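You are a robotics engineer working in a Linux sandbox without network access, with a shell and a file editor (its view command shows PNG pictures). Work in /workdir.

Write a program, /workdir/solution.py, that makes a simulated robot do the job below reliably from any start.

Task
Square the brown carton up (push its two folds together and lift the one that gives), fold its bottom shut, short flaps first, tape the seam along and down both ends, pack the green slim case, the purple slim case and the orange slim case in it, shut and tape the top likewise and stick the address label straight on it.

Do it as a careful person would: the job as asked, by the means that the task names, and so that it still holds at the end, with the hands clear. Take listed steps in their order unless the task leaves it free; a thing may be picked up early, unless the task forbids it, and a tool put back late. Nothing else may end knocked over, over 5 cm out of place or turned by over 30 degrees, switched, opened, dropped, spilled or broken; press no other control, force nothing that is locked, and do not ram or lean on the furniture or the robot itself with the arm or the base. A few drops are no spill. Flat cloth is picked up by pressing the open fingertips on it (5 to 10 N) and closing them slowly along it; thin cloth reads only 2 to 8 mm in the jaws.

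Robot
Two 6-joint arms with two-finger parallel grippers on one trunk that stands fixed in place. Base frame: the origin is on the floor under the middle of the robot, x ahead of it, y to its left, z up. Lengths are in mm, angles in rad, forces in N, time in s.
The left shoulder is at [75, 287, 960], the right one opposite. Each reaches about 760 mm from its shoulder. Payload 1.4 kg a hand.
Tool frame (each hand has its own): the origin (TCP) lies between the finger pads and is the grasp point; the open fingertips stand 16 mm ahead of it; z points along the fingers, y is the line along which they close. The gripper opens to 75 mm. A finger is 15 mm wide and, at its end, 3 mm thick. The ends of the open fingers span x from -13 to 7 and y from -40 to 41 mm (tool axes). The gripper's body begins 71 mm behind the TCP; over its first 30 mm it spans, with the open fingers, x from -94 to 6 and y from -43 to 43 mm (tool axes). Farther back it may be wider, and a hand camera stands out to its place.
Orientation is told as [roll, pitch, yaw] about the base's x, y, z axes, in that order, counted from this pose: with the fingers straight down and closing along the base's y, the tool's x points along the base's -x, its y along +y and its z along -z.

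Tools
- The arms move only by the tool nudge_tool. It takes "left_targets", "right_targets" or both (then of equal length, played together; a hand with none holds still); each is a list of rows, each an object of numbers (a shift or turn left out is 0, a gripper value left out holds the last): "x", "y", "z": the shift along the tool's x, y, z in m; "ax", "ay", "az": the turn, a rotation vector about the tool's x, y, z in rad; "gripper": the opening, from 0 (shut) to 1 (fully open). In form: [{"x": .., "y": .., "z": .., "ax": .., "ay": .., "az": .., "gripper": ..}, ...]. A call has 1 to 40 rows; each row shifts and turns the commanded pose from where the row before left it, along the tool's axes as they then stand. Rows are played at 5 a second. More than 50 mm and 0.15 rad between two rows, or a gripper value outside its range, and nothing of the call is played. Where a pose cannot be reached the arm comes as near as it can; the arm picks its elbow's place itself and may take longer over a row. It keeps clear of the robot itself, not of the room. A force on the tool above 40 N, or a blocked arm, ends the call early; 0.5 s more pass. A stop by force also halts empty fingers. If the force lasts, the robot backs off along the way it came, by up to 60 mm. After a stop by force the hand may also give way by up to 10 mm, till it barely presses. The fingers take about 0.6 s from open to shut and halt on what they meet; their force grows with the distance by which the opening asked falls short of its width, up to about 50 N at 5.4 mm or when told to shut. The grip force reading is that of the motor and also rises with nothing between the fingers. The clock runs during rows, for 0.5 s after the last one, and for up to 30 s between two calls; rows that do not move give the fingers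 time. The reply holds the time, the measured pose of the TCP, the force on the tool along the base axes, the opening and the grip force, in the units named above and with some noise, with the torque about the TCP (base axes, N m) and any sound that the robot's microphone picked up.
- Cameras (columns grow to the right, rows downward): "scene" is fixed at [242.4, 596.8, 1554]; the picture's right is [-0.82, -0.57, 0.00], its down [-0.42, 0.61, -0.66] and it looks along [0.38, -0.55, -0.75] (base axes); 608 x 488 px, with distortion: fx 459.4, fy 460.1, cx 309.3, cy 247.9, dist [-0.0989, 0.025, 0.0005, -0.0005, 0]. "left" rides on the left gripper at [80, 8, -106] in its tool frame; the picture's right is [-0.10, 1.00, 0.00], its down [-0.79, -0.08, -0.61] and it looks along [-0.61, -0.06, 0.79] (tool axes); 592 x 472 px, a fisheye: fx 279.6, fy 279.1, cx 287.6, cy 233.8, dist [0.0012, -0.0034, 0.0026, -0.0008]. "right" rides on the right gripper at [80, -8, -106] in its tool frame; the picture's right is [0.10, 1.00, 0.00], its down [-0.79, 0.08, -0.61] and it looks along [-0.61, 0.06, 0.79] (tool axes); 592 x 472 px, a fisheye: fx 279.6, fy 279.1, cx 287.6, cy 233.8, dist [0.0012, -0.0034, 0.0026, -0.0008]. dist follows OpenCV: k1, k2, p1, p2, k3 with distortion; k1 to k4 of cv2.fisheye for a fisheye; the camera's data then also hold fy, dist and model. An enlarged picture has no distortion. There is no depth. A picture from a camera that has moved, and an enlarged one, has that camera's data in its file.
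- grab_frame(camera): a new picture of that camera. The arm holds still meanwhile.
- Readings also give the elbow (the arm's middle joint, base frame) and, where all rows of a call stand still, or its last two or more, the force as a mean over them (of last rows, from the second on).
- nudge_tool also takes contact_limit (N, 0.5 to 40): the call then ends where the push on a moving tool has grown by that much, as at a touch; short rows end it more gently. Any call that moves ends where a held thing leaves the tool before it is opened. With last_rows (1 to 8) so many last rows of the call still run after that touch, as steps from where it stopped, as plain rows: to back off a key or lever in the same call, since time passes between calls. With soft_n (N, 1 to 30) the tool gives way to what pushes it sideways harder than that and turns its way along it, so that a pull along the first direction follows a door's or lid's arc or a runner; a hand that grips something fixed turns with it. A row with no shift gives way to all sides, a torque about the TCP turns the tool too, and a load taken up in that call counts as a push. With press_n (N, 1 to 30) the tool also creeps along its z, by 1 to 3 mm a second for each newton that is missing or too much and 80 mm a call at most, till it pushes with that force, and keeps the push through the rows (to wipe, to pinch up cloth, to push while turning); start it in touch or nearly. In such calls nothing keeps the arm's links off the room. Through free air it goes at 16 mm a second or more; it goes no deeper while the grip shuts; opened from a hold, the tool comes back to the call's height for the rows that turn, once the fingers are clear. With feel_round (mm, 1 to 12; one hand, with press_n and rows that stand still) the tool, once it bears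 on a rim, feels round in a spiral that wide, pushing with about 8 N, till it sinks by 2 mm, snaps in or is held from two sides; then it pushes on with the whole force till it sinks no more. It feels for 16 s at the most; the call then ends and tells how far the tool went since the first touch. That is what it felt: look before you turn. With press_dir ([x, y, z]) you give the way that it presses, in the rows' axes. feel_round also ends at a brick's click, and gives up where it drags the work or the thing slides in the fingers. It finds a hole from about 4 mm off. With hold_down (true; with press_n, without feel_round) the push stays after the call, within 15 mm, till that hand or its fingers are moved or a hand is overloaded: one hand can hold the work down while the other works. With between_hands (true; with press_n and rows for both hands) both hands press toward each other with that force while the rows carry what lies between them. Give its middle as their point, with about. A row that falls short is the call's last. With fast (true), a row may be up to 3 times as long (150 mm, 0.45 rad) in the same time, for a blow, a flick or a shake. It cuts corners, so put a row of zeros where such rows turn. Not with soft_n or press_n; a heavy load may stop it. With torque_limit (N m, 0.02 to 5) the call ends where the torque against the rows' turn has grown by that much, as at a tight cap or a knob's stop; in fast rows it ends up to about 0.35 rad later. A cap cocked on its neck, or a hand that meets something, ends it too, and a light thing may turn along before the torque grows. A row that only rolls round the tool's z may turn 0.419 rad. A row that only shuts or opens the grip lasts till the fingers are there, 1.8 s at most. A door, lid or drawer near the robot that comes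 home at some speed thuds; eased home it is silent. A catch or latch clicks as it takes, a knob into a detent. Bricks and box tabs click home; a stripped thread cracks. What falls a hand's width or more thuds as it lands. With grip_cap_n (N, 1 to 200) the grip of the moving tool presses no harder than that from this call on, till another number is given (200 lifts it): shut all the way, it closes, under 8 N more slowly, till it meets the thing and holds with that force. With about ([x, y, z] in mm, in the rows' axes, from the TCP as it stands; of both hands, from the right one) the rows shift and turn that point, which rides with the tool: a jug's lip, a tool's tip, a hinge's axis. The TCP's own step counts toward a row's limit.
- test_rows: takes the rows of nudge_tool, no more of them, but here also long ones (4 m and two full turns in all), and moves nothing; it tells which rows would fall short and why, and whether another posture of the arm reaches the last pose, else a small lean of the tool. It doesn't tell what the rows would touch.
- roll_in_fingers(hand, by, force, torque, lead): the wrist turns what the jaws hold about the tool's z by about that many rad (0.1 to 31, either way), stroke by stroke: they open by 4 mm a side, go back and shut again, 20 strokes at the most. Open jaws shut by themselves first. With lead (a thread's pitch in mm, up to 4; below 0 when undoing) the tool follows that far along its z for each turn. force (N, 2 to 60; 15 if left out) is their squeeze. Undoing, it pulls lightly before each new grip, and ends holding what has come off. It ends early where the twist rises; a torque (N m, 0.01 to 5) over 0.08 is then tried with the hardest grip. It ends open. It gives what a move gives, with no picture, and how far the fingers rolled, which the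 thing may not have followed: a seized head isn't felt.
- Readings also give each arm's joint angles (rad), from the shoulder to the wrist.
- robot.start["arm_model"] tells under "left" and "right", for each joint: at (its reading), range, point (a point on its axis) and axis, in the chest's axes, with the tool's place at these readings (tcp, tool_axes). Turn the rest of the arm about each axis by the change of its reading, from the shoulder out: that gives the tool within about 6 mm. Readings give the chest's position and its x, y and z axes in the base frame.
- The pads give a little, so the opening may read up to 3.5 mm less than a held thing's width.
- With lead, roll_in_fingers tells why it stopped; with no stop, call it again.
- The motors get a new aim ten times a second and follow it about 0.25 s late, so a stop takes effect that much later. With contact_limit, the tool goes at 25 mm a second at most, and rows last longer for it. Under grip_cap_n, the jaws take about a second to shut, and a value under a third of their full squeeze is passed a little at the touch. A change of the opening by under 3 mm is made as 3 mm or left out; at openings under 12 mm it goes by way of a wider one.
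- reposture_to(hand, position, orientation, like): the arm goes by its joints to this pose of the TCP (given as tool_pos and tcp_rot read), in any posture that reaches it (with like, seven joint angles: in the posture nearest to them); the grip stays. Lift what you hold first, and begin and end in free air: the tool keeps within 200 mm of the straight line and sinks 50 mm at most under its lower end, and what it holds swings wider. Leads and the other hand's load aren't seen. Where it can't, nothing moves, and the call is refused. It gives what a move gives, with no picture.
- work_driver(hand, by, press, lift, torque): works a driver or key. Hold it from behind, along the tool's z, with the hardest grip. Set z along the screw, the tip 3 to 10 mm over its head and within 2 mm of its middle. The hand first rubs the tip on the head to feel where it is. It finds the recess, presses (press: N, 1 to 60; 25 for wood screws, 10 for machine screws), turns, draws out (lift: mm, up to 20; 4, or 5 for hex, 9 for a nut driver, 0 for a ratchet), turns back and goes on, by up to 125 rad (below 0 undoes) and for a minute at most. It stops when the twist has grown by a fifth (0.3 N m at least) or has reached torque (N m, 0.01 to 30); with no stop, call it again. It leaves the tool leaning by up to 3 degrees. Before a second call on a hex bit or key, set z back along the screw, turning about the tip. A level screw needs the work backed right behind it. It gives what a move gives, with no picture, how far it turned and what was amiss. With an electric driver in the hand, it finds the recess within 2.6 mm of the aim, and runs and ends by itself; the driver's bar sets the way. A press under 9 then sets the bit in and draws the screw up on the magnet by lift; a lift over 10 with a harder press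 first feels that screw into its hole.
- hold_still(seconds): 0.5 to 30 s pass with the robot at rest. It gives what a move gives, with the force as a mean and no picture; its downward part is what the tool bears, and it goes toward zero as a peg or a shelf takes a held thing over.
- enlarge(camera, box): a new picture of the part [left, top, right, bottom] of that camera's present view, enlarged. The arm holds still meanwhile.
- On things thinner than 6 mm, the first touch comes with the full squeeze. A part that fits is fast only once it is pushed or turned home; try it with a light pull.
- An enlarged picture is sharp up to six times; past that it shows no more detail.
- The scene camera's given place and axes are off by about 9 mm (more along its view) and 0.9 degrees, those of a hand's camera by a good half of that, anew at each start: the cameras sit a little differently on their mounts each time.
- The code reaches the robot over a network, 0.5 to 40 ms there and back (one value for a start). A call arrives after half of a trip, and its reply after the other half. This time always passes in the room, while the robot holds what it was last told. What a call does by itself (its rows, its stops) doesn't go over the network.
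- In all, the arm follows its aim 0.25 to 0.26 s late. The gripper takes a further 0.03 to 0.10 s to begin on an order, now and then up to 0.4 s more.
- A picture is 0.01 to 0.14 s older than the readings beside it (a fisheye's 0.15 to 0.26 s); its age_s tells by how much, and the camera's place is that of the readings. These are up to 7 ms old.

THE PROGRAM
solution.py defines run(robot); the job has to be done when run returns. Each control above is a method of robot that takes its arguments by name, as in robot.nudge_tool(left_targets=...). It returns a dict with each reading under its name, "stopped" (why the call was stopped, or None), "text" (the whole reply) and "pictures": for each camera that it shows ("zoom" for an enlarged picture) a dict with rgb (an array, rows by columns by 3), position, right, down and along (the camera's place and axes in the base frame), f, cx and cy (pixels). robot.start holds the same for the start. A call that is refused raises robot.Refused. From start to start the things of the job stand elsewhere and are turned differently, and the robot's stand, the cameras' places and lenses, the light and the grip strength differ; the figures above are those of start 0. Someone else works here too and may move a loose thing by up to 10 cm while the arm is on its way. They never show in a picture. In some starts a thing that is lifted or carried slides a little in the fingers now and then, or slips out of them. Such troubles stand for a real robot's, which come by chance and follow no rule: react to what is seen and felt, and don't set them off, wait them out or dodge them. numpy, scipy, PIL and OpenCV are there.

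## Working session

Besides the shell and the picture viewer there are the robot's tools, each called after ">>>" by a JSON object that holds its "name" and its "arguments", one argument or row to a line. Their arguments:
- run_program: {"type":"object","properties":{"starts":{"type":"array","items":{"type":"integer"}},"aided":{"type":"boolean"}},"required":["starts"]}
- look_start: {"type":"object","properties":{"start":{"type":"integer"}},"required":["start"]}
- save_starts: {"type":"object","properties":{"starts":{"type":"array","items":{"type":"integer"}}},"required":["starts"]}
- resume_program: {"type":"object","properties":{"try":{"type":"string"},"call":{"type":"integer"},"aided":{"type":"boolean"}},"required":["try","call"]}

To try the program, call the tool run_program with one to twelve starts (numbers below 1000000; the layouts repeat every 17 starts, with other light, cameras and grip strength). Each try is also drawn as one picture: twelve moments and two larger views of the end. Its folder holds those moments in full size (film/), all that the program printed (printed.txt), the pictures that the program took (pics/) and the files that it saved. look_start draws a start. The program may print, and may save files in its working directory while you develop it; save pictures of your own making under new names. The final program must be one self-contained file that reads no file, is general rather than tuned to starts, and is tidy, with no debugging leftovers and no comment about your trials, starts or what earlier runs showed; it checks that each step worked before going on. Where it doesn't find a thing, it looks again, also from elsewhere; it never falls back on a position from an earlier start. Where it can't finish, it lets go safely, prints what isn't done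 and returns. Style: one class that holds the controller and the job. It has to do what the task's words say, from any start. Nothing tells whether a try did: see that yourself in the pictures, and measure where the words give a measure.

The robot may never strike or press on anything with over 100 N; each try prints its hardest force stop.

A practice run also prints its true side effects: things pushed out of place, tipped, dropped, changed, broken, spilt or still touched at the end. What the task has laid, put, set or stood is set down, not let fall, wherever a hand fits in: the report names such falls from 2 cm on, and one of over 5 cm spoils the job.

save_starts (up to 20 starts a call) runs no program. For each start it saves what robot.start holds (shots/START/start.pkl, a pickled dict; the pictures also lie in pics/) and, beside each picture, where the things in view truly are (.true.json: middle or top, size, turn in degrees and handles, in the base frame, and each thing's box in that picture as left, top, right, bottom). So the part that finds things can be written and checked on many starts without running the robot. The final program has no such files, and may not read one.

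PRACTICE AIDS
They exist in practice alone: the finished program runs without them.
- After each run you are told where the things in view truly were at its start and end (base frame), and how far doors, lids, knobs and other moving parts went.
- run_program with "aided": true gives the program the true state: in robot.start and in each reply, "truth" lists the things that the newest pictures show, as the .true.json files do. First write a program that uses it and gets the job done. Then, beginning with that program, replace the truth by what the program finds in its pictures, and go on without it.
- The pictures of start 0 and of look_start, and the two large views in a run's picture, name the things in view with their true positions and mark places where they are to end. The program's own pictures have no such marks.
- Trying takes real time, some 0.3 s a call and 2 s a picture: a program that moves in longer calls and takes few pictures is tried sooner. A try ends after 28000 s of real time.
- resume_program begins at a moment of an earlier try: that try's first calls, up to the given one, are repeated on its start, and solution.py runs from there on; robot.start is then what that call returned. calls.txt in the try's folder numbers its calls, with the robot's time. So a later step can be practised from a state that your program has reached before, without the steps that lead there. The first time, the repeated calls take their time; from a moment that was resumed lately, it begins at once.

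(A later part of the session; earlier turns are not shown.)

```bash
cd /workdir; ls; wc -l src/*.py; cat solution.py | head -30
```

```text
core.py
dev
log.txt
pics
runs
shots
solution.py
src
start0
  140 src/0_geometry.py
  142 src/1_vision.py
  242 src/2_shapes.py
  316 src/4_motion.py
   69 src/5_find.py
  236 src/6_open.py
   95 src/7_close.py
  224 src/8_tape.py
  190 src/90_pack.py
   95 src/91_label.py
   68 src/92_job.py
 1817 total
import sys; sys.path.insert(0,'/workdir/dev')
from h import *
def run(robot):
    def ex(s):
        s.held['left']='tape gun'; s.roller_at=ROLLER+(-7,0,2.8); s.places['carton']=vec(391,50,876.5,21,0,90,90,90,85)
        s.places['carton'][2]=s.table+136.5
        s.regain_command('left'); s.stand_still()
        oc=s.call
        def call(c,**k):
            r=oc(c,**k)
            if c=='nudge_tool':
                p,R=forward('left',s.sent['left']); q=s.motors('left'); p2,R2=forward('left',q)
                s.log('err',I(p-p2),'%.0f'%length(p-p2),'%.3f'%length(rotvec(R@R2.T)),I(1000*(s.sent['left']-q)),'F',s.reading['left_force'],'%.1f'%length(vec(*s.reading['left_force'])),s.reading['left_wrist_torque'],I(100*q),'STOP' if r['stopped'] else '')
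            return r
        s.call=call
        def tr(*a,**k):
            try: s.go('left',*a,**k); return True
            except RuntimeError as e: return False
        for base in [(-160,40),(-190,60)]:
          for name,d in (('down',(0,-1,0)),('up',(0,1,0)),('left',(0,0,1)),('back',(-1,0,0))):
            s.log('AIM',base,name)
            tr(s.roller(base[0],base[1]-25),s.roller(*base))
            for i in range(1,6):
                if not tr(s.roller(base[0]+d[0]*i*2,base[1]+d[1]*i*2,0,d[2]*i*2)): break
        s.log('rest variants')
        for k in (dict(rest=0),dict(rest=4),dict(contact_limit=40),dict(step=5),dict(fast=True)):
            s.log(k); tr(s.roller(-160,15),s.roller(-160,40)); tr(s.roller(-160,0),**k)
    go(robot,ex,('103_start12',379))
```

```bash
cd /workdir; cat src/0_geometry.py src/4_motion.py
```

```text
"""Sets up a flat carton, packs three cases into it, tapes it shut and labels it.

Lengths are in mm, forces in N, joint angles in rad and all other angles in degrees.
"""
from collections import namedtuple

import cv2
import numpy as np
from scipy.optimize import lsq_linear
from scipy.spatial.transform import Rotation

HANDS = ('left', 'right')
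CAMERAS = HANDS + ('scene',)
SIDE = {'left': 1, 'right': -1}
X, Y, UP = np.eye(3)
ZERO = np.zeros(3)
FINGERS_DOWN = np.diag([-1., 1., -1.])
TABLE = 740.

# The arms: joint ranges, servo stiffness (N m/rad), and the lag that friction leaves when a joint moves up or down.
LOW = np.array([-2.583, -1.536, 0.45, -1.536, 0.22, -2.059])
HIGH = np.array([3.019, 2.059, 3.054, 1.536, 2.92, 2.059])
STIFFNESS = np.array([80., 80., 80., 10., 10., 10.])
FRICTION_UP = np.array([7.5, 16.5, 15., 15.5, 15.5, 15.5]) / 1000
FRICTION_DOWN = np.array([-5., -21., -18., -19., -15., -12.]) / 1000
# What the motors do not read: the links' give per N m of gravity and per rad of servo lag, and the first joint's play.
SAG = np.radians([0., .05, .03, .27, .63, 1.3])
FLEX = np.array([.05, .05, .03, .11, .17, .2])
PLAY = np.array([.0022, 0., 0., 0., 0., 0.])
TIP = np.array([-1., 0., 16.])

# The tool point `at` is to be at p, with the tool's axes R, and to push with `force` there.
Aim = namedtuple('Aim', 'p R at force grip', defaults=(TIP, ZERO, None))


def vec(*values):
    return np.array(values, float)


def length(v):
    return float(np.sqrt(np.dot(v, v)))


def unit(v):
    return np.asarray(v, float) / length(v)


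def cross(a, b):
    return vec(a[1] * b[2] - a[2] * b[1], a[2] * b[0] - a[0] * b[2], a[0] * b[1] - a[1] * b[0])


def cos(degrees):
    return np.cos(np.radians(degrees))


def sin(degrees):
    return np.sin(np.radians(degrees))


def heading(v):
    return float(np.degrees(np.arctan2(v[1], v[0])))


def matrix(rotation_vector):
    return cv2.Rodrigues(np.asarray(rotation_vector, float))[0]


def rotvec(R):
    return Rotation.from_matrix(R).as_rotvec()


def turn(axis, degrees):
    return matrix(unit(axis) * np.radians(degrees))


def leaned(x, top=ZERO):
    """Tool axes with the fingers down and x along `x`, then the wrist leaned toward `top` by its length in degrees."""
    x = unit(x)
    return matrix(np.radians(cross(UP, top))) @ np.column_stack([x, cross(-UP, x), -UP])


def shifted(aim, by=ZERO, **changes):
    return aim._replace(**{'p': aim.p + by, 'grip': None, **changes})


def chain(hand, q):
    """The joints' places and axes, and the TCP with the tool's axes."""
    s = SIDE[hand]
    base = vec(60, 300 * s, 960)
    swing = matrix(UP * -s * q[0])
    upper, fore, wrist = (swing @ matrix(Y * angle) for angle in np.cumsum(q[1:4]))
    neck = wrist @ matrix(X * -s * (q[4] - np.pi / 2))
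    tool = neck @ matrix(UP * -s * q[5])
    shoulder = base + 20 * swing[:, 0]
    elbow = shoulder + 264 * upper[:, 2]
    pitch = elbow + fore @ vec(-60, 0, 245)
    centre = pitch + 74 * wrist[:, 2]
    axes = [-s * UP, swing[:, 1], swing[:, 1], swing[:, 1], -s * wrist[:, 0], -s * neck[:, 2]]
    places = [base, shoulder, elbow, pitch, centre, centre]
    return np.array(places), np.array(axes), centre + tool @ vec(44, 0, 166.3), tool


def forward(hand, q):
    return chain(hand, q)[2:]


def jacobian(hand, q, at=ZERO):
    """Motion of the tool point `at` (m) and turn of the tool per rad of each joint."""
    places, axes, p, R = chain(hand, q)
    return np.vstack([np.cross(axes, (p + R @ at - places) / 1000).T, axes.T])


def inverse(hand, p, R):
    s = SIDE[hand]
    centre = p - R @ vec(44, 0, 166.3) - vec(60, 300 * s, 960)
    yaw = np.arctan2(centre[1], centre[0])
    M = matrix(UP * -yaw) @ R
    pitch = (np.arctan2(M[0, 2], M[2, 2]) + .5) % (2 * np.pi) - .5
    side = -np.arcsin(np.clip(M[1, 2], -1, 1))
    N = matrix(X * -side) @ matrix(Y * -pitch) @ M
    out, high = np.hypot(*centre[:2]) - 20 - 74 * np.sin(pitch), centre[2] - 74 * np.cos(pitch)
    fore = np.hypot(60, 245)
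    bend = np.arccos(np.clip((out ** 2 + high ** 2 - 264 ** 2 - fore ** 2) / (2 * 264 * fore), -1, 1))
    q2 = np.arctan2(out, high) - np.arctan2(fore * np.sin(bend), 264 + fore * np.cos(bend))
    q3 = bend + np.arctan2(60, 245)
    return vec(-s * yaw, q2, q3, pitch - q2 - q3, np.pi / 2 - s * side, -s * np.arctan2(N[1, 0], N[0, 0]))


def gravity(hand, q):
    """The torque of the arm's own weight on each joint."""
    places, axes, p, R = chain(hand, q)
    centres = np.vstack([(places[1:4] + places[2:5]) / 2, places[4], p + R @ vec(-35, 0, -95)])
    weights = np.triu(np.tile(9.81 * vec(1.2, 1., .4, .4, .7), (6, 1)), -1)
    levers = (weights @ centres - weights.sum(1)[:, None] * places) / 1000
    return (np.cross(levers, -UP) * axes).sum(1)


def flex(hand, q, lag):
    """How far the links stand from where the motors read them, their fixed offsets aside."""
    return SAG * gravity(hand, q) - FLEX * lag - PLAY * np.tanh(lag / .003)


class CartonJob:
    """The controller of both arms and the job that it does."""

    def __init__(self, robot):
        self.robot = robot
        self.reading = dict(robot.start)
        self.sounds = []
        self.errors = dict(zip(CAMERAS, np.zeros(SPREAD.shape)))
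        self.greys, self.places, self.twists = {}, {}, {}
        self.table, self.work, self.packing, self.room, self.gun_home = TABLE, None, None, None, None
        self.roller_at, self.aside, self.packed, self.labelled = ROLLER, 0., {}, False
        self.held, self.screens = dict.fromkeys(HANDS), []
        self.sent, self.lead, self.aim, self.wanted = {}, {}, {}, {}
        self.stand_still()

    @staticmethod
    def require(condition, trouble):
        if not condition:
            raise RuntimeError(trouble)

    # ---- Moving the arms ----

    def call(self, control, **arguments):
        try:
            reply = getattr(self.robot, control)(**arguments)
        except self.robot.Refused as refusal:
            raise RuntimeError(f'{control} was refused: {refusal}') from None
        self.reading.update({name: value for name, value in reply.items() if name != 'pictures'})
        self.sounds += [line for line in reply['text'].split('\n') if line.startswith('heard')]
        return reply

    def motors(self, hand):
        return np.delete(self.reading[hand + '_joint angles'], 2)

    def joints(self, hand):
        """The joints' true angles."""
        q = self.motors(hand)
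        return q + self.errors[hand][:6] + flex(hand, q, self.sent[hand] - q)

    def point(self, hand, at=None):
        p, R = forward(hand, self.joints(hand))
        return p + R @ (self.aim[hand].at if at is None else at)

    def opening(self, hand):
        return self.reading[hand + '_grip_width']

    def stand_still(self):
        """Takes the arms' present places as their aims, as the robot does after a stop."""
        for hand in HANDS:
            self.sent[hand], self.lead[hand] = self.motors(hand), np.zeros(6)
            self.aim_here(hand)

    def aim_here(self, hand, force=ZERO):
        self.wanted[hand] = self.joints(hand)
        p, R = forward(hand, self.wanted[hand])
        self.aim[hand] = Aim(p + R @ TIP, R, TIP, force)

    def lag_for(self, hand, q, aim):
        """The servo lag that bears the hand's load and makes the aim's force."""
        weight, centre = WEIGHTS.get(self.held[hand], (0., ZERO))
        torque = jacobian(hand, q, aim.at)[:3].T @ aim.force + weight * jacobian(hand, q, centre)[2]
        return torque / STIFFNESS

    def joint_range(self, hand):
        return LOW + self.errors[hand][:6] + .04, HIGH + self.errors[hand][:6] - .04

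    def slack(self, hand, aim):
        """How far (rad) an aim keeps inside the joints' ranges, or its camera (per 200 mm) from the robot's stand."""
        q = inverse(hand, aim.p - aim.R @ aim.at, aim.R)
        low, high = self.joint_range(hand)
        x, y, z = aim.p + aim.R @ (vec(85, 0, -126) - aim.at)
        stand = min(max(x - 190, z - 880), max(np.hypot(x - 60, abs(y) - 300) - 105, z - 1030))
        return min((q - low).min(), (high - q).min(), stand / 200)

    def clearance(self, hand, aim, *names):
        """How far the arm at this aim keeps from these things."""
        parts = robot_parts(hand, inverse(hand, aim.p - aim.R @ aim.at, aim.R), aim.grip or 0)
        points = np.vstack([(part + part[:, None]).reshape(-1, 3) / 2 for part in parts])
        local = {name: (points - self.places[name][:3]) @ turn(UP, self.places[name][3]) for name in names}
        return min(np.maximum(low - local[name], local[name] - high).max(1).min() for name in names for low, high in BOXES[name])

    def roomiest(self, hand, aims, enough=.15):
        """The first aim with enough slack, or else the one with the most."""
        return max(aims, key=lambda aim: min(self.slack(hand, aim), enough))

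    def solve(self, hand, aim, near):
        """True joint angles for an aim. Where the joints run out, the tool's axes give way before its point does."""
        q = inverse(hand, aim.p - aim.R @ aim.at, aim.R)
        low, high = self.joint_range(hand)
        if (q > low).all() and (q < high).all():
            return q
        q, weights = np.clip(near, low, high), vec(1, 1, 1, .03, .03, .03)
        for _ in range(30):
            p, R = forward(hand, q)
            miss = np.r_[(aim.p - p - R @ aim.at) / 1000, rotvec(aim.R @ R.T)] * weights
            system = np.vstack([jacobian(hand, q, aim.at) * weights[:, None], .01 * np.eye(6)])
            bounds = np.maximum(low - q, -.2), np.minimum(high - q, .2)
            step = lsq_linear(system, np.r_[miss, np.zeros(6)], bounds, 'bvls').x
            q = q + step
            if abs(step).max() < 5e-4:
                break
        return q

    def command_for(self, hand, q, aim):
        """Motor angles that bring the joints to q against friction, load and the aim's force."""
        self.lead[hand] = np.clip(self.lead[hand] + 12 * (q - self.wanted[hand]), np.minimum(FRICTION_DOWN, self.lead[hand]),
                                  np.maximum(FRICTION_UP, self.lead[hand]))
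        self.wanted[hand] = q
        lag = self.lead[hand] + self.lag_for(hand, q, aim)
        return np.clip(q - self.errors[hand][:6] - flex(hand, q, lag) + lag, LOW + .003, HIGH - .003)

    def leg(self, ends, step, swing, by_joints):
        """The motor angles of each hand on its way to its next aim."""
        starts, count = {}, 1
        for hand, end in ends.items():
            old, q = self.aim[hand], self.wanted[hand]
            start = Aim(old.p + old.R @ (end.at - old.at), old.R, end.at, old.force)
            spin = rotvec(start.R.T @ end.R)
            travel = self.solve(hand, end, np.clip(inverse(hand, end.p - end.R @ end.at, end.R), LOW, HIGH)) - q if by_joints else 0
            starts[hand] = start, spin, q, travel
            count = max(count, length(end.p - start.p) / step, length(end.force - start.force) / 4,
                        np.degrees(max(length(spin), np.abs(travel).max())) / swing)
        count = int(np.ceil(count - 1e-6))
        for share in np.arange(1, count + 1) / count:
            row = {}
            for hand, (start, spin, q, travel) in starts.items():
                end = self.aim[hand] = ends[hand]
                aim = Aim(start.p + share * (end.p - start.p), start.R @ matrix(share * spin), end.at,
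                          start.force + share * (end.force - start.force))
                q = q + share * travel if by_joints else self.solve(hand, aim, self.wanted[hand])
                row[hand] = self.command_for(hand, q, aim), end.grip
            yield row

    def rows_to(self, targets):
        """Rows for nudge_tool that lead to these motor angles, each within the tool's limits."""
        count = 1
        while True:
            rows = {hand: [] for hand in targets}
            for hand, (q, grip) in targets.items():
                poses = [forward(hand, angles) for angles in np.linspace(self.sent[hand], q, count + 1)]
                for (p0, R0), (p1, R1) in zip(poses, poses[1:]):
                    rows[hand].append(np.r_[R0.T @ (p1 - p0) / 1000, rotvec(R0.T @ R1)].round(9))
            if all(length(row[:3]) < .049 and length(row[3:]) < .148 for hand in rows for row in rows[hand]):
                break
            count += 1
        for hand, (q, grip) in targets.items():
            self.sent[hand] = q
            opening = {} if grip is None else {'gripper': float(np.clip(grip / 75, 0, 1))}
            rows[hand] = [dict(zip(('x', 'y', 'z', 'ax', 'ay', 'az'), row.tolist()), **opening) for row in rows[hand]]
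        return rows

    def move(self, left=None, right=None, step=25, swing=6, rest=1, by_joints=False, again=True, **options):
        """Takes each hand through its aim or list of aims, `step` mm and `swing` degrees a row at most."""
        ways = {hand: [way] if isinstance(way, Aim) else list(way) for hand, way in zip(HANDS, (left, right)) if way}
        if self.held['left'] and 'left' in ways:
            ways['left'][-1:] = self.from_below(ways['left'][-1])
        rows = {hand: [] for hand in ways}
        for i in range(max(map(len, ways.values()))):
            for targets in self.leg({hand: way[min(i, len(way) - 1)] for hand, way in ways.items()}, step, swing, by_joints):
                for hand, more in self.rows_to(targets).items():
                    rows[hand] += more
        rows = {hand: rows[hand] + [{'x': 0.}] * rest for hand in rows}
        for first in range(0, len(next(iter(rows.values()))), 40):
            reply = self.call('nudge_tool', **{hand + '_targets': rows[hand][first:first + 40] for hand in rows}, **options)
            if reply['stopped']:
                self.stand_still()
                raise RuntimeError(f"the arms were stopped: {reply['stopped']}")
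            if 'out of reach' in reply['text']:
                self.regain_command(*ways)
                miss = max(length(self.point(hand, way[-1].at) - way[-1].p) for hand, way in ways.items())
                self.require(miss < (70 if again else 25), 'an arm could not reach its place')
                if again:
                    self.move(**{hand: way[-1] for hand, way in ways.items()}, step=step, rest=rest, again=False, **options)
                return

    @staticmethod
    def from_below(aim):
        """The end of the gun's way. Where it hangs upright it comes from below, or else its sag reads as a blocked arm."""
        hangs = aim.R[2, 0] < -cos(20) and aim.force[2] > -3.9
        return [aim._replace(p=aim.p - 4 * UP), aim] if hangs else [aim]

    def regain_command(self, *hands):
        """Orders the arms to where they stand, so that their command is known again after rows that fell short."""
        for hand in hands:
            self.sent[hand], self.lead[hand] = self.motors(hand), np.zeros(6)
            self.call('reposture_to', hand=hand, position=list(self.reading[hand + '_tool_pos']),
                      orientation=list(self.reading[hand + '_tcp_rot']), like=list(self.reading[hand + '_joint angles']))
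            self.aim_here(hand)

    def go(self, hand, *aims, **options):
        self.move(**{hand: aims}, **options)

    def together(self, *stages, **options):
        """Moves through stages that each hold an aim for both hands."""
        self.move(**{hand: [stage[hand] for stage in stages] for hand in stages[0]}, **options)

    def grip(self, hands, opening, cap=200):
        self.move(**{hand: shifted(self.aim[hand], grip=opening) for hand in hands}, rest=5, grip_cap_n=cap)

    def settle(self, *hands, within=1.2):
        """Corrects what friction has left of the way to the aims."""
        for _ in range(4):
            off = [hand for hand in hands if length(self.point(hand) - self.aim[hand].p) > within]
            if not off:
                return
            for hand in off:
                miss = self.wanted[hand] - self.joints(hand)
                lead = self.lead[hand] + miss
                fresh = (miss * lead <= 0) | (abs(lead) < .006)
                lead = np.where(fresh, .7 * np.where(miss > 0, FRICTION_UP, FRICTION_DOWN), lead)
                lead = np.where(abs(miss) < .002, self.lead[hand], lead)
                self.lead[hand] = np.clip(lead, 2.2 * FRICTION_DOWN, 2.2 * FRICTION_UP)
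            self.move(**{hand: shifted(self.aim[hand]) for hand in off})

    def has_arrived(self, hand, within=7):
        """Whether nothing has held the hand off its aim or above it."""
        miss = self.point(hand) - self.aim[hand].p
        return length(np.maximum(miss, (-np.inf, -np.inf, 0))) < within

    def push(self, hand):
        """The force at the aim's point that the arm exerts beyond friction and load."""
        q, aim = self.motors(hand), self.aim[hand]
        lag = self.sent[hand] - q - self.lead[hand] - self.lag_for(hand, q, aim._replace(force=ZERO))
        J = jacobian(hand, q, aim.at)[:3]
        return np.linalg.solve(J @ (J.T / STIFFNESS[:, None]), J @ lag)

    def touch(self, aims, way, force, search=24):
        """Moves each hand on from its aim along `way` till it is held back, and presses there with `force`."""
        going = dict(aims)
        for depth in range(4, search + 1, 5):
            self.move(**{hand: shifted(aim, way * depth) for hand, aim in going.items()}, step=8)
            going = {hand: aim for hand, aim in going.items() if (self.aim[hand].p - self.point(hand)) @ way < 3.5}
            if not going:
                break
        self.require(not going, 'a hand did not meet what it reached for')
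        self.move(**{hand: shifted(aim, way * ((self.point(hand) - aim.p) @ way), force=aim.force + way * force)
                     for hand, aim in aims.items()})

    def posture(self, hand, degrees, grip=0):
        return Aim(*forward(hand, np.radians(degrees)), ZERO, grip=grip)

    def park(self, *hands, grip=0):
        self.move(**{hand: self.posture(hand, SURVEY[hand][0], grip) for hand in hands}, by_joints=True)
        self.regain_command(*hands)

    # ---- Calibration ----

    def look(self, camera):
        """A new picture with the camera's true place and axes."""
        shot = dict(self.call('grab_frame', camera=camera)['pictures'][camera], camera=camera, table=self.greys.get(camera))
        shot['arms'] = {hand: (self.joints(hand), self.opening(hand)) for hand in HANDS}
        p, R = forward('left', self.joints('left'))
        shot['screens'] = [part @ R.T + p for part in HELD_GUN] if self.held['left'] == 'tape gun' else []
        place, axes = shot['position'], np.column_stack([shot['right'], shot['down'], shot['along']])
        if camera in HANDS:
            p, R = self.reading[camera + '_tool_pos'], self.reading[camera + '_tcp_rot']
            R = Rotation.from_euler('xyz', R).as_matrix() @ FINGERS_DOWN
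            place, axes = R.T @ (place - p), R.T @ axes
            shot['angles'] = self.joints(camera) - self.errors[camera][:6]
        shot['mount'] = place, Rotation.from_matrix(axes).as_matrix()
        return self.placed(shot, self.errors[camera])

    @staticmethod
    def placed(shot, error):
        p, R = forward(shot['camera'], shot['angles'] + error[:6]) if 'angles' in shot else (ZERO, np.eye(3))
        place, axes = shot['mount']
        return dict(shot, place=p + R @ (place + error[6:9]), axes=R @ matrix(error[9:12]) @ axes, stretch=error[12])

    def survey(self):
        """Pictures of the room from many postures of both arms."""
        self.park(*HANDS)
        shots = [self.look('scene')]
        for hand in HANDS:
            for degrees in SURVEY[hand][1:]:
                self.go(hand, self.posture(hand, degrees), by_joints=True, step=45, swing=8, rest=2)
                shots.append(self.look(hand))
            self.park(hand)
        return shots

    def calibrate(self):
        """Fits the joint offsets and camera mounts so that all sightings of each landmark meet."""
        shots = self.survey()
        picture, landmark, ray = sightings(shots)
        camera = np.array([CAMERAS.index(shot['camera']) for shot in shots])
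        angle = np.arccos(ray[:, 2]) + 1e-9
        free = np.flatnonzero(SPREAD)

        def errors(x):
            return np.bincount(free, x * SPREAD.flat[free], SPREAD.size).reshape(SPREAD.shape)

        def misses(x, weights):
            error = errors(x)
            views = [self.placed(shot, error[c]) for shot, c in zip(shots, camera)]
            wide = angle * (1 + error[camera[picture], 12])
            local = np.column_stack([ray[:, :2] * (np.sin(wide) / np.sin(angle))[:, None], np.cos(wide)])
            directions = (np.array([view['axes'] for view in views])[picture] @ local[:, :, None])[:, :, 0]
            return ray_misses(np.array([view['place'] for view in views])[picture], directions, landmark, weights ** 2)

        def residuals(x, weights, scale):
            return np.r_[(misses(x, weights) * weights[:, None]).ravel() / (5 * scale), x]

        x, weights = np.zeros(len(free)), np.ones(len(ray))
        for scale in np.geomspace(.04, .002, 12):
            for _ in range(3):
                miss = np.linalg.norm(misses(x, weights), axis=1)
                weights = 1 / (1 + (miss / (2 * scale)) ** 2)
            now = residuals(x, weights, scale)
            J = np.array([residuals(x + 1e-3 * nudge, weights, scale) - now for nudge in np.eye(len(x))]).T * 1e3
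            x = x - np.linalg.solve(J.T @ J, J.T @ now)
        self.require(np.median(miss) < .005, 'the cameras could not be calibrated')
        self.errors = dict(zip(CAMERAS, errors(x)))
        for hand in HANDS:
            self.aim_here(hand)
        self.greys = {camera: table_colour(self.look(camera)) for camera in CAMERAS}
```

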